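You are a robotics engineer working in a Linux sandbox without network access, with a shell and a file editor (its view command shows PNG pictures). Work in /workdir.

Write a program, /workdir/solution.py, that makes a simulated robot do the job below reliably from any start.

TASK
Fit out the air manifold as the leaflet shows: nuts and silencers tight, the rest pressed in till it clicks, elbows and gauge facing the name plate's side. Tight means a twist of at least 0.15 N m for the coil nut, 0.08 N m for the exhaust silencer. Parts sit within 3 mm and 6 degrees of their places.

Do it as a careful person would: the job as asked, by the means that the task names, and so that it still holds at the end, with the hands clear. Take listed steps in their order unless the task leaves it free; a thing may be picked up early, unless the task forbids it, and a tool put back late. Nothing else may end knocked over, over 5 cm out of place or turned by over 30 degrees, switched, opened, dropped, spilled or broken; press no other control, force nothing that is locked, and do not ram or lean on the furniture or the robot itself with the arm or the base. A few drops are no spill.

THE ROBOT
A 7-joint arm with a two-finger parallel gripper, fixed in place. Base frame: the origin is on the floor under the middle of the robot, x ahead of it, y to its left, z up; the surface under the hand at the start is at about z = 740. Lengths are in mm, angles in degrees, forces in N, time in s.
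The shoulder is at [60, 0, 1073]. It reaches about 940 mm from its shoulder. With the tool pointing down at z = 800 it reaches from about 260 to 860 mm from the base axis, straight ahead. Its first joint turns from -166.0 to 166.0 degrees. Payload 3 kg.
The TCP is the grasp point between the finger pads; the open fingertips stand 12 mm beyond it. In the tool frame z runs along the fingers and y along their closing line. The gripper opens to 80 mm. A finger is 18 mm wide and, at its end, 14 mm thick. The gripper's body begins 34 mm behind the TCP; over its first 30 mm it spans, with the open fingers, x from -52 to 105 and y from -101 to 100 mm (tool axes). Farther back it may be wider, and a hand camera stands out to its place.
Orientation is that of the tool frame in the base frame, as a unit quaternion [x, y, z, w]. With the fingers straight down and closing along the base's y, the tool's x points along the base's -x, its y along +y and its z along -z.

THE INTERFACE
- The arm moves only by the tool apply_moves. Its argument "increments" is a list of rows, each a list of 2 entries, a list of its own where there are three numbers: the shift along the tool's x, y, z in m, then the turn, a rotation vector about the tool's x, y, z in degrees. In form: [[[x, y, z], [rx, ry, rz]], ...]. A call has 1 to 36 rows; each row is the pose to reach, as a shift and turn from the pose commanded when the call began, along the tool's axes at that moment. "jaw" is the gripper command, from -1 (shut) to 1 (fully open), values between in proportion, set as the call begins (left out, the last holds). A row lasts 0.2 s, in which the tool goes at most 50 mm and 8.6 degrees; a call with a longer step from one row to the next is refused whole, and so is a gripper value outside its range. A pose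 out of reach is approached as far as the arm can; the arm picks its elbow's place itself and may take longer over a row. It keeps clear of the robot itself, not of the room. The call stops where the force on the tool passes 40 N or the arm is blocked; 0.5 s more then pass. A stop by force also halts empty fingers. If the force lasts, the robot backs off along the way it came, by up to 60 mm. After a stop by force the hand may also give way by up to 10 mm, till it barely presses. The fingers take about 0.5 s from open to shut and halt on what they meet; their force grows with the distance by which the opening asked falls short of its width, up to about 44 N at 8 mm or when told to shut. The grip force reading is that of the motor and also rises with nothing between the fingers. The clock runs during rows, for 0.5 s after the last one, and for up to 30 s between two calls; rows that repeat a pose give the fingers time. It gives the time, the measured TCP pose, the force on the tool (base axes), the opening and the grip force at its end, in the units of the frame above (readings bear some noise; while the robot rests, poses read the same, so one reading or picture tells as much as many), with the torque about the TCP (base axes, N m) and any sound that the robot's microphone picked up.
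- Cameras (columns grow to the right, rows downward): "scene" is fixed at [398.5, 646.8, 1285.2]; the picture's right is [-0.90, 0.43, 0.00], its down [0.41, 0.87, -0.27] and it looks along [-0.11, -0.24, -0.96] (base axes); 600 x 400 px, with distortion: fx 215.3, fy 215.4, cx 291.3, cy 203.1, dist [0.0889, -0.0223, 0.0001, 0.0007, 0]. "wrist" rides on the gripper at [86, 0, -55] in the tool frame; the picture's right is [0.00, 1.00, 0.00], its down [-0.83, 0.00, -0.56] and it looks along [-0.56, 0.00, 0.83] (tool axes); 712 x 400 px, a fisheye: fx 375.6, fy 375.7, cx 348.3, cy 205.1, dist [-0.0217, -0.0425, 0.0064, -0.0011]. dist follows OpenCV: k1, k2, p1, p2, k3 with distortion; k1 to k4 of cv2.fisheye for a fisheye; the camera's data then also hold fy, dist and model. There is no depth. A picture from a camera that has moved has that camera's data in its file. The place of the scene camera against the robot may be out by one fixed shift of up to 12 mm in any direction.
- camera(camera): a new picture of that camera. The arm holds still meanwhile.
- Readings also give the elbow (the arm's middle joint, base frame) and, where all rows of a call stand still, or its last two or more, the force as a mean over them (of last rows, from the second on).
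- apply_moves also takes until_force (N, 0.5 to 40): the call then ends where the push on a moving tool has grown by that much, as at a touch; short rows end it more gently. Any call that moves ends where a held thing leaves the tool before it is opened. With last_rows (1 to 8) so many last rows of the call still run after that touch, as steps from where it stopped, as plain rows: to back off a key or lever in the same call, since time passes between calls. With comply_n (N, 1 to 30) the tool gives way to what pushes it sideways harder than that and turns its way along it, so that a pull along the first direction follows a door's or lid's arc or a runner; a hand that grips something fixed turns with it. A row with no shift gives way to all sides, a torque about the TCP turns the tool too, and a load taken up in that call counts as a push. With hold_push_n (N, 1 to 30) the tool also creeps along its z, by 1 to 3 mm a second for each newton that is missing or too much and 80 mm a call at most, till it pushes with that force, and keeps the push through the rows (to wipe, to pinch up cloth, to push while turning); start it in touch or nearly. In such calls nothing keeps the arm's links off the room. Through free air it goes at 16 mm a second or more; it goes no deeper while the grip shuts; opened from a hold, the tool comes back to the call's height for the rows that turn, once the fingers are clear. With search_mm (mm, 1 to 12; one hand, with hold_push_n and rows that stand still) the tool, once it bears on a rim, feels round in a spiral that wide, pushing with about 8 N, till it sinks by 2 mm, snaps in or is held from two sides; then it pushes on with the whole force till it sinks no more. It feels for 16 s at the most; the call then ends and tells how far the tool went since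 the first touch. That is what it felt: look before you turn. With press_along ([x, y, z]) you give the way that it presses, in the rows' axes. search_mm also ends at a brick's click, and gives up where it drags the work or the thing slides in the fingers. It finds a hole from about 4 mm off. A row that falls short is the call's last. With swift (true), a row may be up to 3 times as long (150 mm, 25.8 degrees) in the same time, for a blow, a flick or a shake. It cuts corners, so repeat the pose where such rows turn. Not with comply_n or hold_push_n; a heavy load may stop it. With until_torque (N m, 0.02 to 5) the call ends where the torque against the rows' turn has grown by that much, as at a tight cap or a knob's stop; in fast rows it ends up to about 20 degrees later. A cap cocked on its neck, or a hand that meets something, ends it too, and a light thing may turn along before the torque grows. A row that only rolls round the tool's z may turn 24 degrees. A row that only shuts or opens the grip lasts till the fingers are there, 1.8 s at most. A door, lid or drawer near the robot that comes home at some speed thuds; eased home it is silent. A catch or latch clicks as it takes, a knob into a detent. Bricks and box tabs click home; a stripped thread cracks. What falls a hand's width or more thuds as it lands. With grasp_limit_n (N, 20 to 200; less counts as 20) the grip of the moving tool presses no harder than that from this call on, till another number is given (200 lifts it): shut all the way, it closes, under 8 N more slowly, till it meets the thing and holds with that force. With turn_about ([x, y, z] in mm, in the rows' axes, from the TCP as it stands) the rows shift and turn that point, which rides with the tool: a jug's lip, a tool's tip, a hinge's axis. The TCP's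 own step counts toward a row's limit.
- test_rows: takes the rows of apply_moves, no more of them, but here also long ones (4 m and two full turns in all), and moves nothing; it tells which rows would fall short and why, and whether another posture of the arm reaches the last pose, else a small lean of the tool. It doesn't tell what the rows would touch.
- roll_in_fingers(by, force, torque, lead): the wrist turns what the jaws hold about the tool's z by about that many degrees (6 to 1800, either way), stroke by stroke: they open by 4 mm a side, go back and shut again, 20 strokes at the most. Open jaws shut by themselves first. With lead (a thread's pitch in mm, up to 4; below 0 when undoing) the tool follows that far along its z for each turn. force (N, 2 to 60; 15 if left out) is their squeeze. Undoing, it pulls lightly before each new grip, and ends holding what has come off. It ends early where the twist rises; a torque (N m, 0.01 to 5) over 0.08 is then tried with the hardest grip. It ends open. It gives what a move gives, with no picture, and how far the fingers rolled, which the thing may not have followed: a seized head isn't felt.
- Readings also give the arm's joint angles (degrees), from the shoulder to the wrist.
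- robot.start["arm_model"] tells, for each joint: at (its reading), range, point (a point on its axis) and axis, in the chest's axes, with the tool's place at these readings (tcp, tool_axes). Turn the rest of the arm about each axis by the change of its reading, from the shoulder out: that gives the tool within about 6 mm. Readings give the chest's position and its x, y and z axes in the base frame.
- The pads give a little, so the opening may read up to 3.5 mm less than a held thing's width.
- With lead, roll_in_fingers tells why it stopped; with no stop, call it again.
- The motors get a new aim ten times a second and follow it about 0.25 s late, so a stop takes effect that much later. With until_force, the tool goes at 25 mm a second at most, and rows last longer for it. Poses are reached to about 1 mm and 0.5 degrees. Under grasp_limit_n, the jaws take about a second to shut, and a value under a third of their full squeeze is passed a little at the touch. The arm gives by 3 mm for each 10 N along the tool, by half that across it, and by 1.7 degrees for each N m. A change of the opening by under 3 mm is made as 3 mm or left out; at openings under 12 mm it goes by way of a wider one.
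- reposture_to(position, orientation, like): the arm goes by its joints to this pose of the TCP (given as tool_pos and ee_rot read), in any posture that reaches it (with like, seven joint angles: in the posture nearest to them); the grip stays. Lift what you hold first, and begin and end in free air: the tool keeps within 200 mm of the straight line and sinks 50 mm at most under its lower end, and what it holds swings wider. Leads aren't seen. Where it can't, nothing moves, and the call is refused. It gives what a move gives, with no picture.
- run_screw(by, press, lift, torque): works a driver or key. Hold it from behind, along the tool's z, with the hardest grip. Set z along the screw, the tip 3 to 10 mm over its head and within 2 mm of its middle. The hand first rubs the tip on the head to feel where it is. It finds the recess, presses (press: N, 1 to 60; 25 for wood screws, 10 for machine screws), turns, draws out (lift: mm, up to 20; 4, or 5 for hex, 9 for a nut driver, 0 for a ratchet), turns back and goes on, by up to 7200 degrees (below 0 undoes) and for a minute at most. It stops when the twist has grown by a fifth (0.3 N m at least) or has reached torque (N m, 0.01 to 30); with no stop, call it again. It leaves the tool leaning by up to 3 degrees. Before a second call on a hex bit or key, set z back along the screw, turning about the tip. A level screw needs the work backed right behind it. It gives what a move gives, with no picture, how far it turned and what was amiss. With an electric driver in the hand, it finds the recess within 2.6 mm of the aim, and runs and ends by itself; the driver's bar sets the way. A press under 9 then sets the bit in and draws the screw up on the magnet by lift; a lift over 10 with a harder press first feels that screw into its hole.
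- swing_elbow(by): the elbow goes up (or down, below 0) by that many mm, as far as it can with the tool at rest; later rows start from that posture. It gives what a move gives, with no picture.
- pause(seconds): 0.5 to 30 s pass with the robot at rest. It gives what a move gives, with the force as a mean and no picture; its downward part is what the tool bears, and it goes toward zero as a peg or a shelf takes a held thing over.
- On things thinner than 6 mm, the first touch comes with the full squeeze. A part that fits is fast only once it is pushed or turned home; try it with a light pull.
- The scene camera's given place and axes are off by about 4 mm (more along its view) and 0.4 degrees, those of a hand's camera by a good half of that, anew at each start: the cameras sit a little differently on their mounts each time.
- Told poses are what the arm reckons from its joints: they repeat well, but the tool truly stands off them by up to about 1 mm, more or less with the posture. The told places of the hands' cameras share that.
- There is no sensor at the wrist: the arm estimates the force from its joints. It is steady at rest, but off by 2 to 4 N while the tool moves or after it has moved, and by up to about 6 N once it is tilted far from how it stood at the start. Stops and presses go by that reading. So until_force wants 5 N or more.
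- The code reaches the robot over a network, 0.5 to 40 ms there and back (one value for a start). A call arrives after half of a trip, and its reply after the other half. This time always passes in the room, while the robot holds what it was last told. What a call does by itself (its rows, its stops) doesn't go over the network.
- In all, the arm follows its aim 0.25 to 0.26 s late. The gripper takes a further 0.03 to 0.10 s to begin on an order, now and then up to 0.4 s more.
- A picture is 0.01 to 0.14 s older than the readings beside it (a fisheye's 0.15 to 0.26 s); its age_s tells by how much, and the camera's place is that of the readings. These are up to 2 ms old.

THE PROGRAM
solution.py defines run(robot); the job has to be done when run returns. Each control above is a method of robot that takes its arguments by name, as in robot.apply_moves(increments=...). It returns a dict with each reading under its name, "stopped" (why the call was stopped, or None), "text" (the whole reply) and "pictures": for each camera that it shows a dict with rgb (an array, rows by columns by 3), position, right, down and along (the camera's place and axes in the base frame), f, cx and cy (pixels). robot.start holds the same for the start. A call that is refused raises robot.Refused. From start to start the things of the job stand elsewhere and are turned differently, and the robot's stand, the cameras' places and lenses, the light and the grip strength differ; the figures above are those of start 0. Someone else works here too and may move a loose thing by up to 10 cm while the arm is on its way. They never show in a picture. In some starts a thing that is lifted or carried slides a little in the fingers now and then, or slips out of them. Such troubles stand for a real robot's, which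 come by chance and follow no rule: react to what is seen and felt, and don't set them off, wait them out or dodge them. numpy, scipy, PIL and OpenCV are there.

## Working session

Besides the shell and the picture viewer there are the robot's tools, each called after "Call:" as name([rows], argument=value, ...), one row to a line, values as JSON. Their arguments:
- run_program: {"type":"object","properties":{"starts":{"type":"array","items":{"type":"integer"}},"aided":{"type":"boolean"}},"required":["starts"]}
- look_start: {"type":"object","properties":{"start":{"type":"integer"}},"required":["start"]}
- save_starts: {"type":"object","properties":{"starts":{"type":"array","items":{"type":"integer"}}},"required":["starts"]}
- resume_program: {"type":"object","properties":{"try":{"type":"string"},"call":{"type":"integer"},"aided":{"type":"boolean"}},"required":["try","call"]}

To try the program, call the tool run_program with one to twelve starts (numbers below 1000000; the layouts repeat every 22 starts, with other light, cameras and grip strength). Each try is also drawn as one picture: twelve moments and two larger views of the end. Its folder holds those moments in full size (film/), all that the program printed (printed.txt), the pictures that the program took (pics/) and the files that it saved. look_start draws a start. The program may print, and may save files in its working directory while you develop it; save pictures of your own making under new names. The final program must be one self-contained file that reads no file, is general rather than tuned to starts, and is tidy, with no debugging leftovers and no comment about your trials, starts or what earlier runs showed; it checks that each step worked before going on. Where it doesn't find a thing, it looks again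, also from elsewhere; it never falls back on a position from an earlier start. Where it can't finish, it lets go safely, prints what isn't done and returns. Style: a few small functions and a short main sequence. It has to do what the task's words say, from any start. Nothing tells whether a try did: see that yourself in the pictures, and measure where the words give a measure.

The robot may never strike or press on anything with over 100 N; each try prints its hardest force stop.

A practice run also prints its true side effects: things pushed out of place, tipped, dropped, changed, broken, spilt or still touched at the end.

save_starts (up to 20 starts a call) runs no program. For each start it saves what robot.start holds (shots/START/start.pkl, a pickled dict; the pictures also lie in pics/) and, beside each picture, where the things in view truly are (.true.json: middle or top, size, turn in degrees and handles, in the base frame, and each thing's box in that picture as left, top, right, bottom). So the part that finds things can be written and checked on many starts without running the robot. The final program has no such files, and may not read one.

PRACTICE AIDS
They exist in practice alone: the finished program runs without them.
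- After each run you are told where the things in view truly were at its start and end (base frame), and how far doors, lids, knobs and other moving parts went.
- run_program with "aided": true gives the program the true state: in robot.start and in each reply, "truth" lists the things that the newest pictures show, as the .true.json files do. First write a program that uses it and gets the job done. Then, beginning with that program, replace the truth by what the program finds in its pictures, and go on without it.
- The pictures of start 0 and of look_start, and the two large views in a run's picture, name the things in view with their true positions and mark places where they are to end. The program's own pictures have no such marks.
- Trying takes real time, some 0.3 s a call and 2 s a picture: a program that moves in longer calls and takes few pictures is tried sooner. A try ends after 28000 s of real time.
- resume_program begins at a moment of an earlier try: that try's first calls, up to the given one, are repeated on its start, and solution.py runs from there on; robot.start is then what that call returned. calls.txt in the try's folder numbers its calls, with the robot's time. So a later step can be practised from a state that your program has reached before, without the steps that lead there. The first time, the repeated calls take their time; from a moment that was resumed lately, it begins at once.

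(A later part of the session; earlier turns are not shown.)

Call:
run_program(starts=[143,144,145,146,147,148,149,150,151,152,153])

```text
start 143: the program ran to its end; ended at 2868 s after 1069 calls; force stops 0; side effects: none; picture: runs/040_start143/film.png
truly, at the start (base frame, mm): manifold block middle [549.0, 526.0, 777.0], turned -42.0 degrees; solenoid coil middle [406.0, 364.0, 756.0], turned 59.0 degrees; solenoid coil middle [602.0, 264.0, 756.0], turned -14.0 degrees; solenoid coil middle [634.0, 146.0, 756.0], turned 154.0 degrees; coil nut middle [405.0, 437.0, 746.0], turned 36.0 degrees; coil plug middle [378.0, 486.0, 753.0], turned 56.0 degrees; elbow fitting middle [340.0, 549.0, 747.0], turned 26.0 degrees; blanking cap middle [118.0, 614.0, 747.0], turned 126.0 degrees; coil nut middle [474.0, 453.0, 746.0], turned -11.0 degrees; coil plug middle [885.0, 263.0, 753.0], turned -151.0 degrees; elbow fitting middle [169.0, 685.0, 747.0], turned -3.0 degrees; blanking cap middle [195.0, 578.0, 747.0], turned 52.0 degrees; coil nut middle [655.0, 379.0, 746.0], turned 45.0 degrees; coil plug middle [684.0, 244.0, 753.0], turned 64.0 degrees; elbow fitting middle [594.0, 609.0, 747.0], turned -100.0 degrees; blanking cap middle [290.0, 428.0, 747.0], turned 58.0 degrees
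truly, at the end (base frame, mm): manifold block middle [549.0, 526.0, 777.0], turned -42.0 degrees; solenoid coil middle [521.0, 591.0, 790.0], turned -42.0 degrees; solenoid coil middle [569.0, 547.0, 790.0], turned -42.0 degrees; solenoid coil middle [616.0, 505.0, 790.0], turned -42.0 degrees; coil nut middle [511.0, 579.0, 812.0], turned 103.0 degrees; coil plug middle [535.0, 605.0, 797.0], turned -42.0 degrees; elbow fitting middle [562.0, 468.0, 779.0], turned -42.0 degrees; blanking cap middle [544.0, 496.0, 775.0], turned 168.0 degrees; coil nut middle [559.0, 536.0, 812.0], turned 122.0 degrees; coil plug middle [629.0, 519.0, 798.0], turned -42.0 degrees; elbow fitting middle [515.0, 511.0, 779.0], turned -42.0 degrees; blanking cap middle [496.0, 539.0, 775.0], turned 170.0 degrees; coil nut middle [606.0, 493.0, 812.0], turned 31.0 degrees; coil plug middle [582.0, 562.0, 798.0], turned -42.0 degrees; elbow fitting middle [467.0, 554.0, 779.0], turned -42.0 degrees; blanking cap middle [591.0, 453.0, 775.0], turned 168.0 degrees
survey 91.9 cpu 86 fix [ 0.3 -0.7 -0.5 -0.3  0.3  0. ] parts 18 {}
Trying again: the elbow does not lie as it did.
The manifold is fitted out.
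end t 2867.9 cpu 681 calls 1070

start 144: the program ran to its end; ended at 2831 s after 1053 calls; force stops 0; side effects: none; picture: runs/040_start144/film.png
truly, at the start (base frame, mm): manifold block middle [659.0, 99.0, 777.0], turned 98.0 degrees; solenoid coil middle [648.0, -349.0, 756.0], turned 26.0 degrees; solenoid coil middle [512.0, 168.0, 756.0], turned 87.0 degrees; solenoid coil middle [529.0, 96.0, 756.0], turned -11.0 degrees; coil nut middle [797.0, -195.0, 746.0], turned -144.0 degrees; coil plug middle [442.0, 42.0, 753.0], turned -146.0 degrees; elbow fitting middle [426.0, 533.0, 747.0], turned 80.0 degrees; blanking cap middle [534.0, 218.0, 747.0], turned 63.0 degrees; coil nut middle [461.0, -86.0, 746.0], turned 117.0 degrees; coil plug middle [470.0, -16.0, 753.0], turned -86.0 degrees; elbow fitting middle [792.0, 391.0, 747.0], turned 178.0 degrees; blanking cap middle [551.0, 272.0, 747.0], turned -41.0 degrees; coil nut middle [374.0, -248.0, 746.0], turned -57.0 degrees; coil plug middle [574.0, -198.0, 753.0], turned 146.0 degrees; elbow fitting middle [524.0, 460.0, 747.0], turned 48.0 degrees; blanking cap middle [459.0, 279.0, 747.0], turned 61.0 degrees
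truly, at the end (base frame, mm): manifold block middle [658.0, 98.0, 777.0], turned 99.0 degrees; solenoid coil middle [620.0, 157.0, 790.0], turned 98.0 degrees; solenoid coil middle [639.0, 31.0, 790.0], turned 99.0 degrees; solenoid coil middle [629.0, 94.0, 790.0], turned 99.0 degrees; coil nut middle [644.0, 96.0, 812.0], turned -99.0 degrees; coil plug middle [620.0, 28.0, 798.0], turned 99.0 degrees; elbow fitting middle [704.0, 24.0, 779.0], turned 99.0 degrees; blanking cap middle [672.0, 181.0, 775.0], turned 118.0 degrees; coil nut middle [654.0, 33.0, 812.0], turned 177.0 degrees; coil plug middle [601.0, 154.0, 798.0], turned 99.0 degrees; elbow fitting middle [694.0, 88.0, 779.0], turned 99.0 degrees; blanking cap middle [681.0, 118.0, 775.0], turned 134.0 degrees; coil nut middle [634.0, 159.0, 812.0], turned 11.0 degrees; coil plug middle [610.0, 91.0, 798.0], turned 98.0 degrees; elbow fitting middle [684.0, 151.0, 779.0], turned 99.0 degrees; blanking cap middle [691.0, 55.0, 775.0], turned 119.0 degrees
survey 105.0 cpu 89 fix [ 2.9 -0.1 -1.4  0.2  0.2  0. ] parts 18 {}
Trying again: the nut slipped out of the fingers.
The manifold is fitted out.
end t 2831.4 cpu 574 calls 1051

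start 145: the program ran to its end; ended at 2873 s after 1083 calls; force stops 0; side effects: none; picture: runs/040_start145/film.png
truly, at the start (base frame, mm): manifold block middle [527.0, 484.0, 777.0], turned -45.0 degrees; solenoid coil middle [403.0, 454.0, 756.0], turned 90.0 degrees; solenoid coil middle [464.0, 294.0, 756.0], turned 48.0 degrees; solenoid coil middle [633.0, 270.0, 756.0], turned -132.0 degrees; coil nut middle [441.0, 394.0, 746.0], turned 47.0 degrees; coil plug middle [475.0, 167.0, 753.0], turned 75.0 degrees; elbow fitting middle [251.0, 423.0, 747.0], turned 91.0 degrees; blanking cap middle [109.0, 532.0, 747.0], turned -83.0 degrees; coil nut middle [783.0, 180.0, 746.0], turned 55.0 degrees; coil plug middle [812.0, 368.0, 753.0], turned 126.0 degrees; elbow fitting middle [391.0, 353.0, 747.0], turned 42.0 degrees; blanking cap middle [343.0, 485.0, 747.0], turned -169.0 degrees; coil nut middle [588.0, 168.0, 746.0], turned -49.0 degrees; coil plug middle [539.0, 299.0, 753.0], turned -73.0 degrees; elbow fitting middle [116.0, 753.0, 747.0], turned -170.0 degrees; blanking cap middle [229.0, 476.0, 747.0], turned 119.0 degrees
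truly, at the end (base frame, mm): manifold block middle [527.0, 484.0, 777.0], turned -45.0 degrees; solenoid coil middle [548.0, 505.0, 790.0], turned -45.0 degrees; solenoid coil middle [503.0, 550.0, 790.0], turned -45.0 degrees; solenoid coil middle [593.0, 460.0, 790.0], turned -45.0 degrees; coil nut middle [537.0, 494.0, 812.0], turned -164.0 degrees; coil plug middle [562.0, 518.0, 798.0], turned -45.0 degrees; elbow fitting middle [492.0, 471.0, 779.0], turned -45.0 degrees; blanking cap middle [475.0, 500.0, 775.0], turned 164.0 degrees; coil nut middle [582.0, 449.0, 812.0], turned -102.0 degrees; coil plug middle [607.0, 473.0, 798.0], turned -45.0 degrees; elbow fitting middle [446.0, 517.0, 779.0], turned -45.0 degrees; blanking cap middle [565.0, 409.0, 775.0], turned 77.0 degrees; coil nut middle [492.0, 539.0, 812.0], turned -7.0 degrees; coil plug middle [516.0, 564.0, 798.0], turned -45.0 degrees; elbow fitting middle [537.0, 426.0, 779.0], turned -45.0 degrees; blanking cap middle [520.0, 454.0, 775.0], turned -32.0 degrees
survey 94.1 cpu 82 fix [-1.3 -1.2 -0.2 -0.2  0.2 -0.2] parts 18 {}
Trying again: the gauge slipped out of the fingers.
Trying again: the silencer slipped out of the fingers.
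Trying again: the nut slipped out of the fingers.
Trying again: the plug slipped out of the fingers.
Trying again: the cap does not lie as it did.
Trying again: the cap slipped out of the fingers.
The manifold is fitted out.
end t 2872.8 cpu 717 calls 1084

start 146: the program ran to its end; ended at 2820 s after 1018 calls; force stops 0; side effects: none; picture: runs/040_start146/film.png
truly, at the start (base frame, mm): manifold block middle [615.0, 478.0, 777.0], turned -42.0 degrees; solenoid coil middle [589.0, 129.0, 756.0], turned 0.0 degrees; solenoid coil middle [757.0, 91.0, 756.0], turned 177.0 degrees; solenoid coil middle [537.0, 384.0, 756.0], turned 15.0 degrees; coil nut middle [688.0, 10.0, 746.0], turned 124.0 degrees; coil plug middle [853.0, 110.0, 753.0], turned -179.0 degrees; elbow fitting middle [480.0, 665.0, 747.0], turned 31.0 degrees; blanking cap middle [222.0, 744.0, 747.0], turned 100.0 degrees; coil nut middle [434.0, 322.0, 746.0], turned -114.0 degrees; coil plug middle [565.0, 310.0, 753.0], turned 124.0 degrees; elbow fitting middle [436.0, 777.0, 747.0], turned 37.0 degrees; blanking cap middle [229.0, 433.0, 747.0], turned -23.0 degrees; coil nut middle [498.0, 248.0, 746.0], turned -92.0 degrees; coil plug middle [833.0, 326.0, 753.0], turned -88.0 degrees; elbow fitting middle [490.0, 444.0, 747.0], turned -39.0 degrees; blanking cap middle [408.0, 411.0, 747.0], turned -128.0 degrees
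truly, at the end (base frame, mm): manifold block middle [616.0, 477.0, 777.0], turned -42.0 degrees; solenoid coil middle [683.0, 456.0, 790.0], turned -42.0 degrees; solenoid coil middle [587.0, 541.0, 790.0], turned -42.0 degrees; solenoid coil middle [635.0, 498.0, 790.0], turned -41.0 degrees; coil nut middle [577.0, 530.0, 812.0], turned -114.0 degrees; coil plug middle [600.0, 556.0, 798.0], turned -42.0 degrees; elbow fitting middle [581.0, 462.0, 779.0], turned -42.0 degrees; blanking cap middle [658.0, 404.0, 775.0], turned 113.0 degrees; coil nut middle [625.0, 487.0, 812.0], turned -139.0 degrees; coil plug middle [648.0, 513.0, 797.0], turned -42.0 degrees; elbow fitting middle [629.0, 419.0, 779.0], turned -42.0 degrees; blanking cap middle [563.0, 489.0, 775.0], turned -30.0 degrees; coil nut middle [673.0, 445.0, 812.0], turned 1.0 degrees; coil plug middle [696.0, 470.0, 797.0], turned -42.0 degrees; elbow fitting middle [533.0, 504.0, 779.0], turned -42.0 degrees; blanking cap middle [610.0, 447.0, 775.0], turned -30.0 degrees
survey 94.8 cpu 71 fix [-0.3 -3.8 -1.8 -0.3  0.1 -0.1] parts 18 {}
The manifold is fitted out.
end t 2820.1 cpu 583 calls 1019

start 147: the program ran to its end; ended at 2913 s after 1060 calls; force stops 0; side effects: none; picture: runs/040_start147/film.png
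truly, at the start (base frame, mm): manifold block middle [456.0, 484.0, 777.0], turned -45.0 degrees; solenoid coil middle [465.0, 333.0, 756.0], turned 122.0 degrees; solenoid coil middle [812.0, 209.0, 756.0], turned -50.0 degrees; solenoid coil middle [605.0, 224.0, 756.0], turned 174.0 degrees; coil nut middle [708.0, 135.0, 746.0], turned 160.0 degrees; coil plug middle [332.0, 290.0, 753.0], turned -77.0 degrees; elbow fitting middle [259.0, 522.0, 747.0], turned -60.0 degrees; blanking cap middle [354.0, 683.0, 747.0], turned -121.0 degrees; coil nut middle [422.0, 115.0, 746.0], turned -168.0 degrees; coil plug middle [757.0, 377.0, 753.0], turned 179.0 degrees; elbow fitting middle [381.0, 447.0, 747.0], turned -16.0 degrees; blanking cap middle [336.0, 475.0, 747.0], turned 49.0 degrees; coil nut middle [755.0, 455.0, 746.0], turned 95.0 degrees; coil plug middle [459.0, 193.0, 753.0], turned -156.0 degrees; elbow fitting middle [410.0, 655.0, 747.0], turned -167.0 degrees; blanking cap middle [491.0, 608.0, 747.0], turned 179.0 degrees
truly, at the end (base frame, mm): manifold block middle [456.0, 484.0, 777.0], turned -45.0 degrees; solenoid coil middle [476.0, 505.0, 790.0], turned -45.0 degrees; solenoid coil middle [521.0, 459.0, 790.0], turned -45.0 degrees; solenoid coil middle [431.0, 549.0, 790.0], turned -45.0 degrees; coil nut middle [466.0, 494.0, 812.0], turned -90.0 degrees; coil plug middle [445.0, 563.0, 797.0], turned -45.0 degrees; elbow fitting middle [420.0, 471.0, 779.0], turned -45.0 degrees; blanking cap middle [494.0, 409.0, 775.0], turned -13.0 degrees; coil nut middle [420.0, 539.0, 812.0], turned -84.0 degrees; coil plug middle [535.0, 473.0, 798.0], turned -45.0 degrees; elbow fitting middle [375.0, 516.0, 779.0], turned -45.0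 degrees; blanking cap middle [449.0, 454.0, 775.0], turned 155.0 degrees; coil nut middle [511.0, 448.0, 812.0], turned 149.0 degrees; coil plug middle [490.0, 518.0, 798.0], turned -45.0 degrees; elbow fitting middle [466.0, 426.0, 779.0], turned -45.0 degrees; blanking cap middle [403.0, 499.0, 775.0], turned 169.0 degrees
survey 95.2 cpu 83 fix [ 1.5  3.4 -1.3 -0.2  0.   0.1] parts 18 {}
The manifold is fitted out.
end t 2912.8 cpu 860 calls 1061

start 148: the program ran to its end; ended at 2703 s after 1000 calls; force stops 0; side effects: none; picture: runs/040_start148/film.png
truly, at the start (base frame, mm): manifold block middle [491.0, 449.0, 777.0], turned -45.0 degrees; solenoid coil middle [639.0, 436.0, 756.0], turned -2.0 degrees; solenoid coil middle [632.0, 174.0, 756.0], turned -111.0 degrees; solenoid coil middle [664.0, 19.0, 756.0], turned 76.0 degrees; coil nut middle [515.0, 113.0, 746.0], turned -77.0 degrees; coil plug middle [703.0, 369.0, 753.0], turned -137.0 degrees; elbow fitting middle [384.0, 760.0, 747.0], turned -138.0 degrees; blanking cap middle [376.0, 392.0, 747.0], turned 71.0 degrees; coil nut middle [579.0, 138.0, 746.0], turned -144.0 degrees; coil plug middle [562.0, 221.0, 753.0], turned 146.0 degrees; elbow fitting middle [398.0, 358.0, 747.0], turned 3.0 degrees; blanking cap middle [157.0, 556.0, 747.0], turned 45.0 degrees; coil nut middle [354.0, 182.0, 746.0], turned 9.0 degrees; coil plug middle [703.0, 150.0, 753.0], turned -84.0 degrees; elbow fitting middle [223.0, 494.0, 747.0], turned 8.0 degrees; blanking cap middle [366.0, 693.0, 747.0], turned -59.0 degrees
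truly, at the end (base frame, mm): manifold block middle [491.0, 448.0, 777.0], turned -45.0 degrees; solenoid coil middle [467.0, 514.0, 790.0], turned -45.0 degrees; solenoid coil middle [512.0, 469.0, 790.0], turned -45.0 degrees; solenoid coil middle [557.0, 423.0, 790.0], turned -45.0 degrees; coil nut middle [456.0, 503.0, 812.0], turned 27.0 degrees; coil plug middle [571.0, 437.0, 797.0], turned -45.0 degrees; elbow fitting middle [501.0, 390.0, 779.0], turned -44.0 degrees; blanking cap middle [484.0, 418.0, 775.0], turned 70.0 degrees; coil nut middle [501.0, 458.0, 812.0], turned -39.0 degrees; coil plug middle [526.0, 482.0, 798.0], turned -45.0 degrees; elbow fitting middle [411.0, 481.0, 779.0], turned -45.0 degrees; blanking cap middle [439.0, 464.0, 775.0], turned 164.0 degrees; coil nut middle [546.0, 413.0, 812.0], turned 62.0 degrees; coil plug middle [481.0, 528.0, 798.0], turned -45.0 degrees; elbow fitting middle [456.0, 435.0, 779.0], turned -45.0 degrees; blanking cap middle [529.0, 373.0, 775.0], turned 16.0 degrees
survey 99.3 cpu 75 fix [1.5 2.8 2.3 0.  0.2 0.1] parts 18 {}
The manifold is fitted out.
end t 2702.8 cpu 552 calls 999

start 149: the program ran to its end; ended at 2733 s after 1010 calls; force stops 0; side effects: none; picture: runs/040_start149/film.png
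truly, at the start (base frame, mm): manifold block middle [431.0, 452.0, 777.0], turned 31.0 degrees; solenoid coil middle [671.0, 179.0, 756.0], turned 163.0 degrees; solenoid coil middle [514.0, 183.0, 756.0], turned 92.0 degrees; solenoid coil middle [732.0, 78.0, 756.0], turned -123.0 degrees; coil nut middle [528.0, 378.0, 746.0], turned -130.0 degrees; coil plug middle [614.0, 445.0, 753.0], turned -111.0 degrees; elbow fitting middle [295.0, 518.0, 747.0], turned -127.0 degrees; blanking cap middle [225.0, 809.0, 747.0], turned 29.0 degrees; coil nut middle [695.0, 16.0, 746.0], turned 53.0 degrees; coil plug middle [556.0, 295.0, 753.0], turned 135.0 degrees; elbow fitting middle [136.0, 773.0, 747.0], turned -9.0 degrees; blanking cap middle [424.0, 607.0, 747.0], turned -153.0 degrees; coil nut middle [620.0, 232.0, 746.0], turned 108.0 degrees; coil plug middle [573.0, 80.0, 753.0], turned 125.0 degrees; elbow fitting middle [100.0, 519.0, 747.0], turned -108.0 degrees; blanking cap middle [451.0, 681.0, 747.0], turned 176.0 degrees
truly, at the end (base frame, mm): manifold block middle [429.0, 452.0, 777.0], turned 30.0 degrees; solenoid coil middle [414.0, 478.0, 790.0], turned 30.0 degrees; solenoid coil middle [470.0, 510.0, 790.0], turned 30.0 degrees; solenoid coil middle [359.0, 445.0, 790.0], turned 31.0 degrees; coil nut middle [367.0, 432.0, 812.0], turned -172.0 degrees; coil plug middle [460.0, 527.0, 798.0], turned 30.0 degrees; elbow fitting middle [487.0, 447.0, 779.0], turned 30.0 degrees; blanking cap middle [401.0, 406.0, 775.0], turned -117.0 degrees; coil nut middle [422.0, 465.0, 812.0], turned 118.0 degrees; coil plug middle [405.0, 495.0, 798.0], turned 30.0 degrees; elbow fitting middle [377.0, 383.0, 779.0], turned 31.0 degrees; blanking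 cap middle [456.0, 438.0, 775.0], turned 62.0 degrees; coil nut middle [477.0, 497.0, 812.0], turned 66.0 degrees; coil plug middle [349.0, 462.0, 797.0], turned 30.0 degrees; elbow fitting middle [432.0, 415.0, 779.0], turned 30.0 degrees; blanking cap middle [511.0, 471.0, 775.0], turned 62.0 degrees
survey 94.0 cpu 69 fix [-2.7  1.9 -0.4  0.1 -0.1 -0.2] parts 18 {}
The manifold is fitted out.
end t 2732.9 cpu 524 calls 1010

start 150: the program ran to its end; ended at 3179 s after 1109 calls; force stops 0; side effects: none; picture: runs/040_start150/film.png
truly, at the start (base frame, mm): manifold block middle [475.0, 395.0, 777.0], turned 70.0 degrees; solenoid coil middle [700.0, -4.0, 756.0], turned -8.0 degrees; solenoid coil middle [797.0, 75.0, 756.0], turned 26.0 degrees; solenoid coil middle [535.0, 168.0, 756.0], turned -19.0 degrees; coil nut middle [623.0, 236.0, 746.0], turned 42.0 degrees; coil plug middle [789.0, 364.0, 753.0], turned 115.0 degrees; elbow fitting middle [435.0, 657.0, 747.0], turned 179.0 degrees; blanking cap middle [241.0, 529.0, 747.0], turned -108.0 degrees; coil nut middle [700.0, 90.0, 746.0], turned 60.0 degrees; coil plug middle [721.0, 181.0, 753.0], turned -8.0 degrees; elbow fitting middle [602.0, 553.0, 747.0], turned -34.0 degrees; blanking cap middle [338.0, 483.0, 747.0], turned -67.0 degrees; coil nut middle [677.0, 247.0, 746.0], turned 66.0 degrees; coil plug middle [870.0, 340.0, 753.0], turned 60.0 degrees; elbow fitting middle [388.0, 512.0, 747.0], turned -125.0 degrees; blanking cap middle [230.0, 449.0, 747.0], turned -17.0 degrees
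truly, at the end (base frame, mm): manifold block middle [473.0, 396.0, 777.0], turned 69.0 degrees; solenoid coil middle [469.0, 466.0, 790.0], turned 69.0 degrees; solenoid coil middle [423.0, 347.0, 790.0], turned 69.0 degrees; solenoid coil middle [446.0, 406.0, 790.0], turned 69.0 degrees; coil nut middle [437.0, 341.0, 812.0], turned 125.0 degrees; coil plug middle [405.0, 353.0, 798.0], turned 69.0 degrees; elbow fitting middle [476.0, 309.0, 779.0], turned 69.0 degrees; blanking cap middle [480.0, 342.0, 775.0], turned 141.0 degrees; coil nut middle [482.0, 461.0, 812.0], turned 114.0 degrees; coil plug middle [427.0, 413.0, 798.0], turned 69.0 degrees; elbow fitting middle [499.0, 369.0, 779.0], turned 69.0 degrees; blanking cap middle [526.0, 462.0, 775.0], turned 109.0 degrees; coil nut middle [460.0, 401.0, 812.0], turned 147.0 degrees; coil plug middle [451.0, 473.0, 798.0], turned 69.0 degrees; elbow fitting middle [522.0, 429.0, 779.0], turned 69.0 degrees; blanking cap middle [503.0, 402.0, 775.0], turned 80.0 degrees
survey 90.3 cpu 93 fix [ 0.3  1.4 -2.1 -0.3  0.4 -0. ] parts 19 {'cap': 4}
Trying again: the coil slipped out of the fingers.
Trying again: the plug slipped out of the fingers.
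Trying again: the plug does not lie as it did.
The manifold is fitted out.
end t 3178.7 cpu 955 calls 1110

start 151: the program ran to its end; ended at 3023 s after 1076 calls; force stops 1, the hardest at 57 N; side effects: none; picture: runs/040_start151/film.png
truly, at the start (base frame, mm): manifold block middle [476.0, 423.0, 777.0], turned -39.0 degrees; solenoid coil middle [626.0, 52.0, 756.0], turned -122.0 degrees; solenoid coil middle [525.0, 111.0, 756.0], turned 82.0 degrees; solenoid coil middle [340.0, 143.0, 756.0], turned 111.0 degrees; coil nut middle [583.0, 209.0, 746.0], turned 155.0 degrees; coil plug middle [452.0, 244.0, 753.0], turned 117.0 degrees; elbow fitting middle [155.0, 469.0, 759.0], turned 137.0 degrees; blanking cap middle [160.0, 793.0, 747.0], turned 127.0 degrees; coil nut middle [807.0, 195.0, 746.0], turned 32.0 degrees; coil plug middle [653.0, -39.0, 753.0], turned 114.0 degrees; elbow fitting middle [355.0, 396.0, 747.0], turned 41.0 degrees; blanking cap middle [402.0, 347.0, 747.0], turned -6.0 degrees; coil nut middle [666.0, 320.0, 746.0], turned 155.0 degrees; coil plug middle [491.0, 190.0, 753.0], turned 98.0 degrees; elbow fitting middle [284.0, 363.0, 747.0], turned 31.0 degrees; blanking cap middle [342.0, 310.0, 747.0], turned 140.0 degrees
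truly, at the end (base frame, mm): manifold block middle [475.0, 421.0, 777.0], turned -40.0 degrees; solenoid coil middle [542.0, 402.0, 790.0], turned -40.0 degrees; solenoid coil middle [444.0, 484.0, 790.0], turned -39.0 degrees; solenoid coil middle [494.0, 443.0, 790.0], turned -40.0 degrees; coil nut middle [484.0, 431.0, 812.0], turned -86.0 degrees; coil plug middle [456.0, 499.0, 798.0], turned -40.0 degrees; elbow fitting middle [392.0, 446.0, 779.0], turned -40.0 degrees; blanking cap middle [471.0, 390.0, 775.0], turned 158.0 degrees; coil nut middle [533.0, 390.0, 812.0], turned 108.0 degrees; coil plug middle [506.0, 458.0, 798.0], turned -40.0 degrees; elbow fitting middle [490.0, 364.0, 779.0], turned -40.0 degrees; blanking cap middle [520.0, 349.0, 775.0], turned 84.0 degrees; coil nut middle [435.0, 472.0, 812.0], turned -54.0 degrees; coil plug middle [555.0, 417.0, 798.0], turned -40.0 degrees; elbow fitting middle [441.0, 405.0, 779.0], turned -40.0 degrees; blanking cap middle [421.0, 431.0, 775.0], turned 18.0 degrees
survey 97.0 cpu 84 fix [-1.4  0.3 -0.5 -0.1  0.3  0.2] parts 18 {}
Trying again: the silencer slipped out of the fingers.
Trying again: the silencer slipped out of the fingers.
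Trying again: the nut does not lie as it did.
Trying again: the cap slipped out of the fingers.
The manifold is fitted out.
end t 3022.9 cpu 684 calls 1077

start 152: the program ran to its end; ended at 168 s after 116 calls; force stops 0; side effects: none; picture: runs/040_start152/film.png
truly, at the start (base frame, mm): manifold block middle [340.0, 329.0, 777.0], turned 136.0 degrees; solenoid coil middle [748.0, 111.0, 756.0], turned 19.0 degrees; solenoid coil middle [701.0, 42.0, 756.0], turned 104.0 degrees; solenoid coil middle [603.0, 208.0, 756.0], turned -133.0 degrees; coil nut middle [386.0, 449.0, 746.0], turned -94.0 degrees; coil plug middle [458.0, 484.0, 753.0], turned -114.0 degrees; elbow fitting middle [168.0, 510.0, 747.0], turned -82.0 degrees; blanking cap middle [370.0, 574.0, 747.0], turned -92.0 degrees; coil nut middle [593.0, 141.0, 746.0], turned -170.0 degrees; coil plug middle [603.0, 455.0, 753.0], turned 43.0 degrees; elbow fitting middle [328.0, 481.0, 747.0], turned -32.0 degrees; blanking cap middle [481.0, 596.0, 747.0], turned -113.0 degrees; coil nut middle [839.0, 242.0, 746.0], turned 129.0 degrees; coil plug middle [476.0, 95.0, 753.0], turned -88.0 degrees; elbow fitting middle [103.0, 847.0, 747.0], turned -35.0 degrees; blanking cap middle [64.0, 483.0, 747.0], turned -4.0 degrees
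truly, at the end (base frame, mm): manifold block middle [340.0, 329.0, 777.0], turned 136.0 degrees; solenoid coil middle [748.0, 111.0, 756.0], turned 19.0 degrees; solenoid coil middle [701.0, 42.0, 756.0], turned 104.0 degrees; solenoid coil middle [603.0, 208.0, 756.0], turned -133.0 degrees; coil nut middle [386.0, 449.0, 746.0], turned -94.0 degrees; coil plug middle [458.0, 484.0, 753.0], turned -114.0 degrees; elbow fitting middle [168.0, 510.0, 747.0], turned -82.0 degrees; blanking cap middle [370.0, 574.0, 747.0], turned -92.0 degrees; coil nut middle [593.0, 141.0, 746.0], turned -170.0 degrees; coil plug middle [603.0, 455.0, 753.0], turned 43.0 degrees; elbow fitting middle [328.0, 481.0, 747.0], turned -32.0 degrees; blanking cap middle [481.0, 596.0, 747.0], turned -113.0 degrees; coil plug middle [476.0, 95.0, 753.0], turned -88.0 degrees; elbow fitting middle [103.0, 847.0, 747.0], turned -35.0 degrees; blanking cap middle [64.0, 483.0, 747.0], turned -4.0 degrees; pressure gauge middle [33.0, 646.0, 750.0], turned -74.0 degrees
Looking again: the block was not found.
Looking again: the block was not found.
Stopped: the bench could not be made out. Still to be fitted: silencer, silencer, coil, coil, coil, nut, nut, nut, plug, plug, plug, elbow, elbow, elbow, cap, cap, cap, gauge.
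end t 168.5 cpu 38 calls 117

start 153: the program ran to its end; ended at 2974 s after 1105 calls; force stops 2, the hardest at 40 N; side effects: none; picture: runs/040_start153/film.png
truly, at the start (base frame, mm): manifold block middle [471.0, 341.0, 777.0], turned -42.0 degrees; solenoid coil middle [295.0, 323.0, 756.0], turned -47.0 degrees; solenoid coil middle [555.0, 503.0, 756.0], turned -86.0 degrees; solenoid coil middle [579.0, 84.0, 756.0], turned 66.0 degrees; coil nut middle [329.0, 200.0, 746.0], turned -169.0 degrees; coil plug middle [881.0, 256.0, 753.0], turned -146.0 degrees; elbow fitting middle [122.0, 432.0, 747.0], turned 91.0 degrees; blanking cap middle [322.0, 468.0, 747.0], turned -67.0 degrees; coil nut middle [451.0, 191.0, 746.0], turned 55.0 degrees; coil plug middle [786.0, 452.0, 753.0], turned -24.0 degrees; elbow fitting middle [367.0, 540.0, 747.0], turned 64.0 degrees; blanking cap middle [202.0, 350.0, 747.0], turned -31.0 degrees; coil nut middle [658.0, 124.0, 746.0], turned 104.0 degrees; coil plug middle [508.0, 154.0, 753.0], turned -69.0 degrees; elbow fitting middle [321.0, 693.0, 747.0], turned -125.0 degrees; blanking cap middle [505.0, 554.0, 747.0], turned -146.0 degrees
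truly, at the end (base frame, mm): manifold block middle [471.0, 341.0, 777.0], turned -43.0 degrees; solenoid coil middle [444.0, 406.0, 790.0], turned -42.0 degrees; solenoid coil middle [538.0, 319.0, 790.0], turned -44.0 degrees; solenoid coil middle [491.0, 363.0, 790.0], turned -42.0 degrees; coil nut middle [434.0, 395.0, 812.0], turned -143.0 degrees; coil plug middle [457.0, 421.0, 797.0], turned -43.0 degrees; elbow fitting middle [437.0, 327.0, 779.0], turned -42.0 degrees; blanking cap middle [466.0, 311.0, 775.0], turned 159.0 degrees; coil nut middle [528.0, 308.0, 812.0], turned -150.0 degrees; coil plug middle [552.0, 334.0, 798.0], turned -43.0 degrees; elbow fitting middle [390.0, 370.0, 779.0], turned -42.0 degrees; blanking cap middle [419.0, 355.0, 775.0], turned -10.0 degrees; coil nut middle [481.0, 352.0, 812.0], turned -158.0 degrees; coil plug middle [505.0, 377.0, 797.0], turned -43.0 degrees; elbow fitting middle [484.0, 284.0, 779.0], turned -43.0 degrees; blanking cap middle [513.0, 268.0, 775.0], turned -90.0 degrees
survey 100.0 cpu 81 fix [ 0.8  2.4  3.9  0.   0.  -0. ] parts 18 {}
Trying again: the elbow does not lie as it did.
Trying again: the cap was not gripped as meant.
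The manifold is fitted out.
end t 2974.1 cpu 603 calls 1106
```

View /workdir/runs/040_start152/film.png

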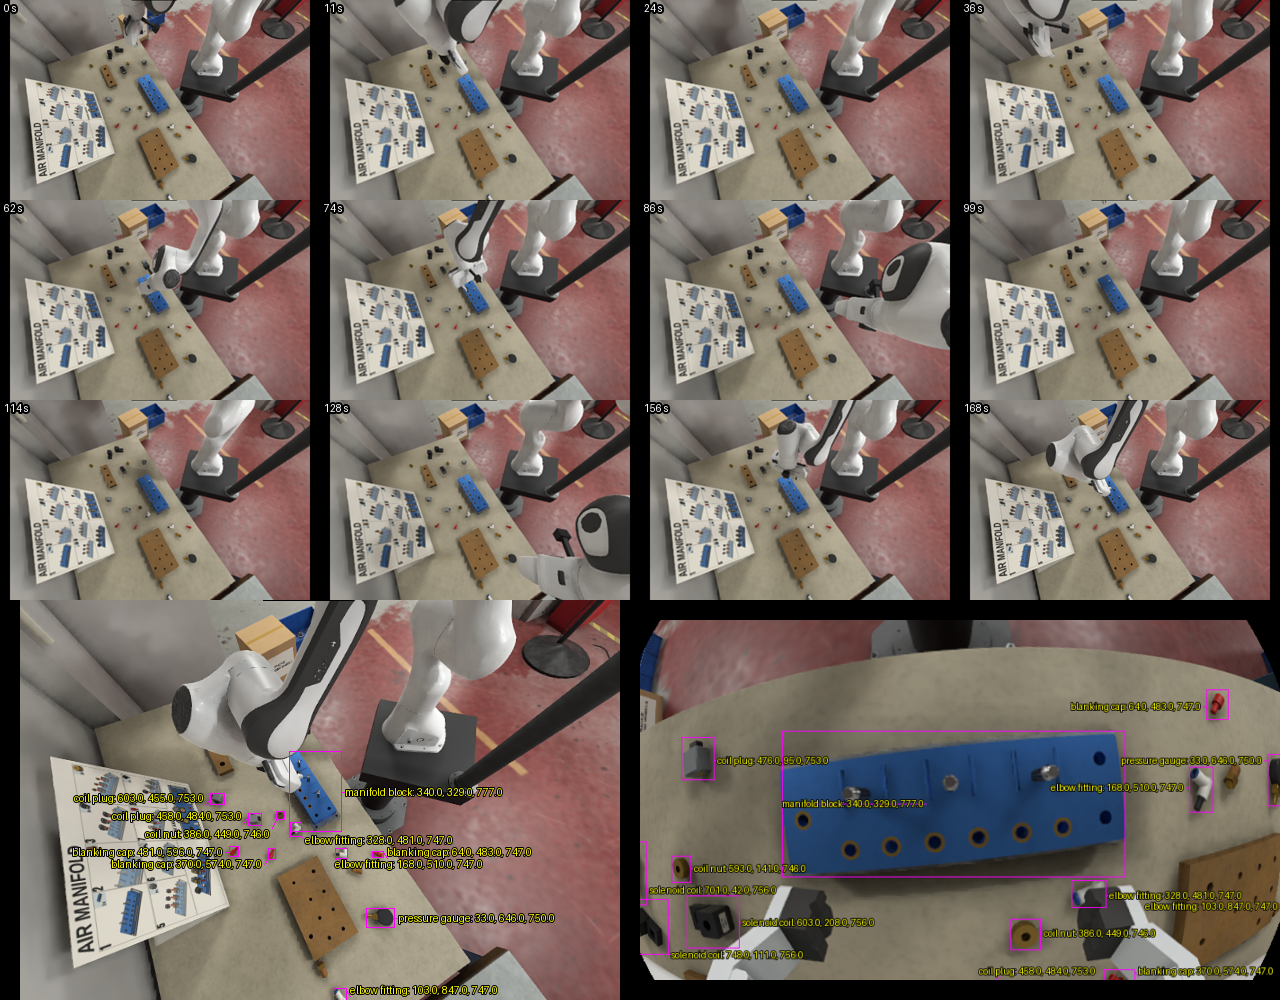

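```bash
cd /workdir && grep "^##" runs/040_start152/log.txt | cut -c1-200 | tr '\n' ';'; echo; cat dev/src/c_view.py; cat dev/lib.py
```

```text
## picture 5 survey;## picture 8 survey;## picture 11 survey;## picture 14 survey;## picture 17 survey;## picture 21 survey;## picture 24 survey;## picture 27 survey;## picture 30 survey;## picture 33 survey;## picture 36 survey;## picture 39 survey;## picture 42 survey;## picture 45 look_down_at;## picture 48 look_down_at;## picture 54 look_down_at;## picture 57 look_down_at;##   fit <genexpr> block tool axes [ 1.  -0.3  0.7] [-0.5  0.   0.8] agree 0.09;##   fit <genexpr> block tool axes [ 3.5 -0.7  2.3] [-0.4  0.   0.6] agree 0.14;## Looking again: the block was not found.;## picture 61 survey;## picture 64 survey;## picture 67 survey;## picture 70 survey;## picture 74 survey;## picture 78 survey;## picture 82 survey;## picture 85 survey;## picture 88 survey;## picture 91 survey;## picture 94 survey;## picture 97 survey;## picture 100 survey;## picture 103 look_down_at;## picture 106 look_down_at;## picture 112 look_down_at;## picture 115 look_down_at;##   fit <genexpr> block tool axes [1.  0.6 0.7] [-0.7  0.   1. ] agree 0.09;##   fit <genexpr> block tool axes [2.4 0.1 1.6] [-0.3  0.   0.4] agree 0.13;## Looking again: the block was not found.;## Stopped: the bench could not be made out. Still to be fitted: silencer, silencer, coil, coil, coil, nut, nut, nut, plug, plug, plug, elbow, elbow, elbow, cap, cap, cap, gauge.;## end t 168.5 cpu 38 calls 117;
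# ---------------------------------------------------------------- pictures

MOUNT = pose((86.66, -0.2, -55.4), np.array([[0, 1, 0], [-0.82688, 0, -0.56238], [-0.56238, 0, 0.82688]]).T)
FINGER = [Solid("hidden", [(x, y, z) for x in (-10, 10) for y, z in
                         ((-0.4, 12.6), (15, 12.6), (-0.4, -6.6), (10, -34), (27, -34), (27, -21))], step=50)]

# Mean and spread of warmth, greenness and log brightness against the table's, and how greenness follows warmth.
COLOURS = {
    "table": ((0.00, 0.000, -0.10), (0.028, 0.011, 0.33), 0.06),
    "white": ((-0.16, -0.030, 0.22), (0.035, 0.012, 0.22), 0.12),
    "grey": ((-0.23, -0.043, -0.28), (0.045, 0.015, 0.22), 0.11),
    "black": ((-0.20, -0.050, -1.40), (0.090, 0.030, 0.33), 0.18),
    "gloss": ((-0.21, -0.047, -0.95), (0.080, 0.025, 0.60), 0.15),
    "wood": ((0.56, 0.057, -0.45), (0.090, 0.014, 0.28), 0.26),
    "bronze": ((0.70, 0.040, -0.58), (0.090, 0.015, 0.25), 0.20),
    "brass": ((0.75, 0.193, -0.65), (0.170, 0.022, 0.38), 0.31),
    "red": ((1.13, -0.600, -0.60), (0.280, 0.060, 0.35), -0.42),
    "blue": ((-1.20, -0.010, -0.55), (0.250, 0.055, 0.35), -0.05),
}
NAMES = list(COLOURS) + ["hidden", "room"]


def shades(rgb):
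    log = np.log(rgb.astype(np.float32) + 6)
    return np.stack([log[..., 0] - log[..., 2], log[..., 1] - (log[..., 0] + log[..., 2]) / 2,
                     np.log(rgb.mean(-1, dtype=np.float32) + 6)], -1)


def table_shade(rgb, tint, widths=(0.04, 0.04)):
    """The most common shade near a tint."""
    seen = shades(rgb).reshape(-1, 3)
    for width in widths:
        weight = np.exp(-0.5 * (((seen[:, :2] - tint) * (1, 2.5) / width) ** 2).sum(1)) * (seen[:, 2] > 3.8) + 1e-9
        shade = weight @ seen / weight.sum()
        tint = shade[:2]
    return shade


def sample(image, pixels):
    return cv2.remap(image, pixels.astype(np.float32), None, cv2.INTER_LINEAR, borderMode=cv2.BORDER_REPLICATE)


def trace(origin, things, rays):
    """How far each ray runs among these things, and the colour that it meets."""
    flat = rays.reshape(-1, 3)
    depth, colour = np.full(len(flat), np.inf), np.full(len(flat), NAMES.index("room"))
    for thing in things:
        eye = carry(inv(thing.pose), origin)
        for solid in thing.solids:
            towards = solid.centre - eye
            least = towards @ towards - solid.radius ** 2
            near = np.flatnonzero(flat @ (thing.pose[:3, :3] @ towards) > (np.sqrt(least) if least > 0 else -np.inf))
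            if len(near):
                hit = solid.depth(eye, flat[near] @ thing.pose[:3, :3])
                nearer = hit < depth[near]
                depth[near[nearer]], colour[near[nearer]] = hit[nearer], NAMES.index(solid.colour)
    return depth.reshape(rays.shape[:-1]), colour.reshape(rays.shape[:-1])


class View:
    """One picture of the hand's camera; `fix` is how the camera truly sits on its mount."""

    def __init__(self, picture, gap, fix, tint):
        axes = np.array([picture["right"], picture["down"], picture["along"]], float).T
        self.told = pose(picture["position"], Rotation.from_matrix(axes).as_matrix())
        self.tool = self.told @ inv(MOUNT)
        self.camera = self.told @ fix
        self.focal = np.array([picture["f"], picture["fy"]])
        self.centre = np.array([picture["cx"], picture["cy"]])
        self.dist = np.r_[picture["dist"][::-1], 1.0]
        self.rgb = cv2.GaussianBlur(picture["rgb"], (0, 0), 0.6)
        self.size = np.array(self.rgb.shape[1::-1])
        self.shade = table_shade(self.rgb[::4, ::4], tint)
        self.fingers = [Thing("finger", FINGER, self.tool @ turn(Z, side) @ shift(y=gap / 2)) for side in (0, 180)]

    @property
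    def eye(self):
        return self.camera[:3, 3]

    def project(self, points):
        q = (points - self.eye) @ self.camera[:3, :3]
        r = np.maximum(np.hypot(q[..., 0], q[..., 1]), 1e-9)
        theta = np.minimum(np.arctan2(r, q[..., 2]), 1.4)
        return self.centre + self.focal * q[..., :2] * (theta * np.polyval(self.dist, theta ** 2) / r)[..., None]

    def rays(self, pixels):
        xy = (np.asarray(pixels, float) - self.centre) / self.focal
        theta = r = norm(xy, axis=-1, keepdims=True)
        for _ in range(8):
            theta = np.minimum(r / np.polyval(self.dist, theta ** 2), 1.4)
        return np.concatenate([unit(xy) * np.sin(theta), np.cos(theta)], -1) @ self.camera[:3, :3].T

    def pixels(self, step=1):
        return np.stack(np.meshgrid(*(np.arange(0, n, step) for n in self.size)), -1)

    def shows(self, pixels):
        framed = ((pixels > 2) & (pixels < self.size - 3)).all(-1)
        return framed & (norm(pixels - self.centre, axis=-1) < 0.46 * self.size[0])

    def likeness(self, pixels):
        """How much each of these pixels is like each colour, from 0 to 1."""
        rgb = sample(self.rgb, pixels)
        seen = shades(rgb) - self.shade.astype(np.float32)
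        alike = np.zeros((len(NAMES),) + pixels.shape[:-1], np.float32)
        for k, (mean, spread, slope) in enumerate(COLOURS.values()):
            off = seen - np.float32(mean)
            off[..., 1] -= slope * off[..., 0]
            alike[k] = np.exp(-((off / np.float32(spread)) ** 2).sum(-1) / 10)
        glare = (rgb[..., 0] > 215) & (seen[..., 2] > 0.35)
        for name in ("brass", "white"):
            alike[NAMES.index(name)] = np.maximum(alike[NAMES.index(name)], 0.7 * glare)
        return alike

    def trace(self, things, rays):
        return trace(self.eye, things + self.fingers, rays)


# ---------------------------------------------------------------- finding by colour

class Patch:
    """A straightened square of a picture about a point, with what each colour would explain better than `others`."""

    def __init__(self, view, centre, half, others):
        self.eye, self.half, self.range = view.eye, half, norm(centre - view.eye)
        ahead = unit(centre - view.eye)
        right = unit(np.cross(view.camera[:3, 1], ahead))
        self.axes = np.array([right, np.cross(ahead, right), ahead])
        steps = np.arange(-half, half + 1.0)
        self.rays = unit(np.stack(np.broadcast_arrays(steps, steps[:, None], self.range), -1) @ self.axes)
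        pixels = view.project(view.eye + self.rays)
        self.depth, colour = view.trace(others, self.rays)
        alike = view.likeness(pixels)
        alike[NAMES.index("room")] = 0.6
        self.open = view.shows(pixels) & (colour != NAMES.index("hidden")) & (self.depth > self.range - 20)
        self.gain = (alike - np.take_along_axis(alike, colour[None], 0)) * self.open

    def flat(self, points):
        q = (points - self.eye) @ self.axes.T
        return q[:, :2] * self.range / q[:, 2:] + self.half

    def match(self, thing, reach):
        """Slides a thing by up to `reach` to where it fits best; gives the score and the thing there."""
        size = 2 * (self.half - reach) + 1
        labels = np.full((size, size), 255, np.uint8)
        for solid in sorted(thing.solids, key=lambda s: -norm(carry(thing.pose, s.centre) - self.eye)):
            hull = cv2.convexHull(np.int32((self.flat(carry(thing.pose, solid.corners)) - reach) * 16))
            cv2.fillConvexPoly(labels, hull, NAMES.index(solid.colour), shift=4)
        scores = sum(cv2.matchTemplate(self.gain[k], np.float32(labels == k), cv2.TM_CCORR)
                     for k in {NAMES.index(solid.colour) for solid in thing.solids})
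        _, score, _, (u, v) = cv2.minMaxLoc(scores)
        centre = thing.centre()
        ray = np.r_[self.flat(centre[None])[0] + (u, v) - reach - self.half, self.range] @ self.axes
        moved = self.eye + ray * (centre - self.eye)[2] / ray[2]
        return score, thing.at(pose(moved - centre) @ thing.pose)

    def presence(self, thing):
        """How much better a thing explains the pixels that it covers, what share of it shows, and how large an area."""
        depth, colour = trace(self.eye, [thing], self.rays)
        covered = colour < len(COLOURS)
        shown = self.open & covered & (depth < self.depth)
        gain, area = np.take_along_axis(self.gain, colour[None], 0)[0], shown.sum()
        return gain[shown].sum() / max(area, 1), area / max(covered.sum(), area + 15), area


def presence(view, thing, others):
    """How much better a picture is explained with a thing than without it, and what share of the thing shows."""
    if not view.shows(view.project(thing.centre())):
        return 0.0, 0.0
    return Patch(view, thing.centre(), 38, others).presence(thing)[:2]


def find_slab(views, thing, size, height, others, table=None):
    """Lays the pictures out flat at a height, and gives the pose of the best rectangle of the thing's colour."""
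    cell, half = (4, 190) if table else (8, 180)
    steps = cell * np.arange(-half, half + 1.0)
    frame = pose(np.r_[(table.pose if table else shift(400))[:2, 3], height])
    grid = carry(frame, np.stack(np.broadcast_arrays(steps, steps[:, None], 0), -1))
    total, weight = np.zeros(grid.shape[:2]), np.zeros(grid.shape[:2])
    for view in views:
        pixels, offset = view.project(grid), grid - view.eye
        seen = view.shows(pixels)
        seen[seen] = view.trace(others, unit(offset[seen]))[0] > norm(offset[seen], axis=1)
        total += seen * (np.minimum(4 * view.likeness(pixels)[NAMES.index(thing.solids[0].colour)], 2) - 1)
        weight += seen
    votes = total / np.maximum(weight, 1)
    if table:
        votes[(abs(carry(inv(table.pose), grid)[..., :2]) > table.solids[0].corners[:, :2].max(0)).any(-1)] = -1
    inner = np.round(np.divide(size, cell)).astype(int) // 2 * 2 + 1
    best = -np.inf, None
    for yaw in range(180):
        turned = cv2.warpAffine(votes, cv2.getRotationMatrix2D((half, half), yaw, 1), votes.shape)
        sums = [cv2.boxFilter(turned, -1, tuple((inner + rim).tolist()), normalize=False) for rim in (0, 6)]
        _, score, _, (u, v) = cv2.minMaxLoc(2 * sums[0] - sums[1])
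        if score > best[0]:
            best = score, frame @ turn(Z, yaw) @ shift(steps[u], steps[v])
    return best[1]


def find_leaflet(views, table):
    """The pose of the leaflet, from where its foot and its sides hide the table."""
    rim = np.array([(x, 0, 0, 0, -1, 0) for x in range(-200, 201, 40)]
                   + [(210 * side, y, 0, side, 0, 0) for side in (-1, 1) for y in range(20, 120, 20)])
    places = np.array([(x, y, 0) for x in range(-400, 401, 8) for y in range(0, 300, 6)])
    bare = [(view.likeness(view.pixels(2))[NAMES.index("table")] - 0.3)
            * np.isinf(view.trace([], view.rays(view.pixels(2)))[0]) for view in views]
    best = -np.inf, None
    for yaw in range(-12, 13, 3):
        score = np.zeros(len(places))
        for side in (-1, 1):
            border = carry(turn(Z, yaw) @ LEAFLET_SLOPE, rim[:, :3] + 7 * side * rim[:, 3:])
            points = carry(table.pose, places[:, None] + border)
            for view, image in zip(views, bare):
                pixels = view.project(points)
                score += side * (sample(image, pixels / 2) * view.shows(pixels)).sum(1)
        if score.max() > best[0]:
            best = score.max(), table.pose @ pose(places[score.argmax()]) @ turn(Z, yaw)
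    return best[1]


# ---------------------------------------------------------------- fitting by edges

def outline(view, thing, others):
    """Points and tangents of the edges of a thing that show in a picture."""
    point, tangent, n1, n2 = np.vstack([s.edges for s in thing.solids]).transpose(1, 0, 2)
    towards = carry(inv(thing.pose), view.eye) - point
    front1, front2 = (towards * n1).sum(1) > 0, (towards * n2).sum(1) > 0
    sharp = (front1 != front2) | (front1 & ((n1 * n2).sum(1) < 0.55))
    point, tangent = carry(thing.pose, point[sharp]), tangent[sharp] @ thing.pose[:3, :3].T
    depth, _ = view.trace(others + [thing], unit(point - view.eye))
    shown = (depth > norm(point - view.eye, axis=1) - 1.5) & view.shows(view.project(point))
    return point[shown], tangent[shown]


def find_edges(view, points, tangents, reach):
    """Looks across each expected edge: its pixel, its normal, how far off it is seen, and how clearly."""
    pixels = view.project(points)
    normals = unit(view.project(points + 0.2 * tangents) - pixels) @ np.array([[0, 1], [-1, 0]])
    steps = np.arange(-reach - 1, reach + 1.01, 0.5)
    profile = sample(view.rgb.astype(np.float32), pixels[:, None] + steps[:, None] * normals[:, None])
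    change = (profile[:, 2:] - profile[:, :-2]) / np.sqrt(profile.mean((1, 2), keepdims=True) + 10)
    grey = change.mean(2, keepdims=True)
    strength = np.sqrt(grey[..., 0] ** 2 + 4 * ((change - grey) ** 2).sum(2))
    peak = (strength[:, 1:-1] >= strength[:, 2:]) & (strength[:, 1:-1] > strength[:, :-2])
    merit = peak * np.sqrt(strength[:, 1:-1]) * np.exp(-0.5 * (steps[2:-2] / reach) ** 2)
    k, rows = merit.argmax(1) + 1, np.arange(len(points))
    before, best, after = strength[rows, k - 1], strength[rows, k], strength[rows, k + 1]
    offsets = steps[k + 1] + np.clip(0.25 * (after - before) / (2 * best - before - after + 1e-6), -0.5, 0.5)
    return pixels, normals, offsets, np.clip(best - 0.3, 0, 1) * (merit.max(1) > 0)


def fit(views, thing, others, spread, reaches=(5, 3, 2, 2), axes=np.eye(3), fix=None):
    """Moves a thing till its edges lie on those seen; gives its pose and how well they then agree.

    `spread` is how far off its place and turn may be, along `axes`. With `fix`, the camera's seat is fitted too."""
    scale = np.r_[spread, () if fix is None else (3, 3, 3, 0.3, 0.3, 0.3)]

    def arrange(x):
        twist = x * scale
        for view in views if fix is not None else ():
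            view.camera = view.told @ nudged(fix, twist[6:])
        return nudged(thing.pose, np.r_[axes @ twist[:3], axes @ twist[3:6]])

    x, agreement = np.zeros(len(scale)), 0.0
    for reach in np.round(np.multiply(reaches, max(1, 170 / norm(thing.centre() - views[0].eye)))):
        T = arrange(x)
        outlines = [(view, *outline(view, thing.at(T), others)) for view in views]
        seen = [(view, points, *find_edges(view, points, tangents, reach))
                for view, points, tangents in outlines if len(points)]
        if not seen:
            break
        columns = []
        for step in np.eye(len(x)) * 0.01:
            move = arrange(x + step) @ inv(T)
            columns.append(np.concatenate([((view.project(carry(move, points)) - pixels) * normals).sum(1) / 0.01
                                           for view, points, pixels, normals, *_ in seen]))
        J, dx = np.array(columns).T, np.zeros(len(x))
        offsets, clarity = (np.concatenate([s[k] for s in seen]) for k in (4, 5))
        for _ in range(5):
            weight = clarity / (1 + ((offsets - J @ dx) / (reach / 3)) ** 2) ** 2
            dx = np.linalg.solve(J.T @ (J * weight[:, None]) + np.eye(len(x)), J.T @ (weight * offsets) - x)
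        x, agreement = x + dx, weight.mean()
    return arrange(x), agreement


import sys,time,glob as _g
for f in sorted(_g.glob('/workdir/dev/src/*.py')): exec(compile(open(f).read(),f,'exec'))
from data import *
np.set_printoptions(precision=1,suppress=True,linewidth=200)
def overlay(v,things,others=(),k=1,gamma=.7,color=(0,255,0)):
    im=cv2.resize((255*(v.rgb/255)**gamma).astype(np.uint8),None,fx=k,fy=k,interpolation=cv2.INTER_CUBIC)
    for t in things:
        P,_=outline(v,t,[o for o in others if o is not t])
        for p in (v.project(P)+.5)*k-.5: cv2.circle(im,(int(round(p[0])),int(round(p[1]))),0,color,-1)
    return im
def crop(v,t,others=(),size=200,half=None):
    P,_=outline(v,t,[o for o in others if o is not t]); px=v.project(P); cs=v.project(t.corners()); c=(cs.max(0)+cs.min(0))/2; h=half or (cs.max(0)-cs.min(0)).max()/2+10; s=size/2/h
    im=cv2.warpAffine((255*(v.rgb/255)**.65).astype(np.uint8),np.array([[s,0,size/2-s*c[0]],[0,s,size/2-s*c[1]]]),(size,size),flags=cv2.INTER_CUBIC)
    for p in (px-c)*s+size/2: cv2.circle(im,(int(round(p[0])),int(round(p[1]))),0,(0,255,0),-1)
    return im
def load_scene(run):
    tint,fix,poses=pickle.load(open(f'/tmp/scene_{run}.pkl','rb'))
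    return [View(p,0,fix,tint) for p in pics(run)[1:]],[Thing(n,SCENERY[n],T) for n,T in poses.items()]
KIND={'solenoid coil':'coil','coil nut':'nut','coil plug':'plug','elbow fitting':'elbow','blanking cap':'cap'}
def truth(s):
    d={}
    for c in ('scene','wrist'):
        for t in json.load(open(f'../shots/{s%22}/pics/000_{c}.true.json'))['things']: d[tuple(t['centre'])]=t
    return list(d.values())
def rundir(r): return _g.glob(f'../runs/{r}*')[0] if '_' not in str(r) else f'../runs/{r}'
def things_of(rows): return [Thing(n,SHAPES.get(n) or SCENERY["leaflet's room" if n=='leaflet' else n],T,b,0,(n in SHAPES and b==0) or None) for n,T,b in rows]
def load_view(run,n,fix=None):
    d=pickle.load(open(f'{rundir(run)}/v{n:04d}.pkl','rb')); st=d['state']
    p=dict(d['cam']); p['rgb']=cv2.imread(sorted(_g.glob(f'{rundir(run)}/pics/*_wrist.png'),key=lambda f:int(f.split('/')[-1].split('_')[0]))[-len(numbers(run)):][numbers(run).index(n)])[:,:,::-1].copy()
    if fix is not None: st['fix'],st['tint']=fix
    return View(p,st['gap'],st['fix'],st['tint']),d
def numbers(run,who=None):
    L=[l.split() for l in open(f'{rundir(run)}/log.txt') if l.startswith('## picture')]
    return [int(l[2]) for l in L if who is None or l[3] in who]
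def label(im,text,at=(3,14)): cv2.putText(im,text,tuple(int(a) for a in at),0,.45,(255,0,255)); return im
```

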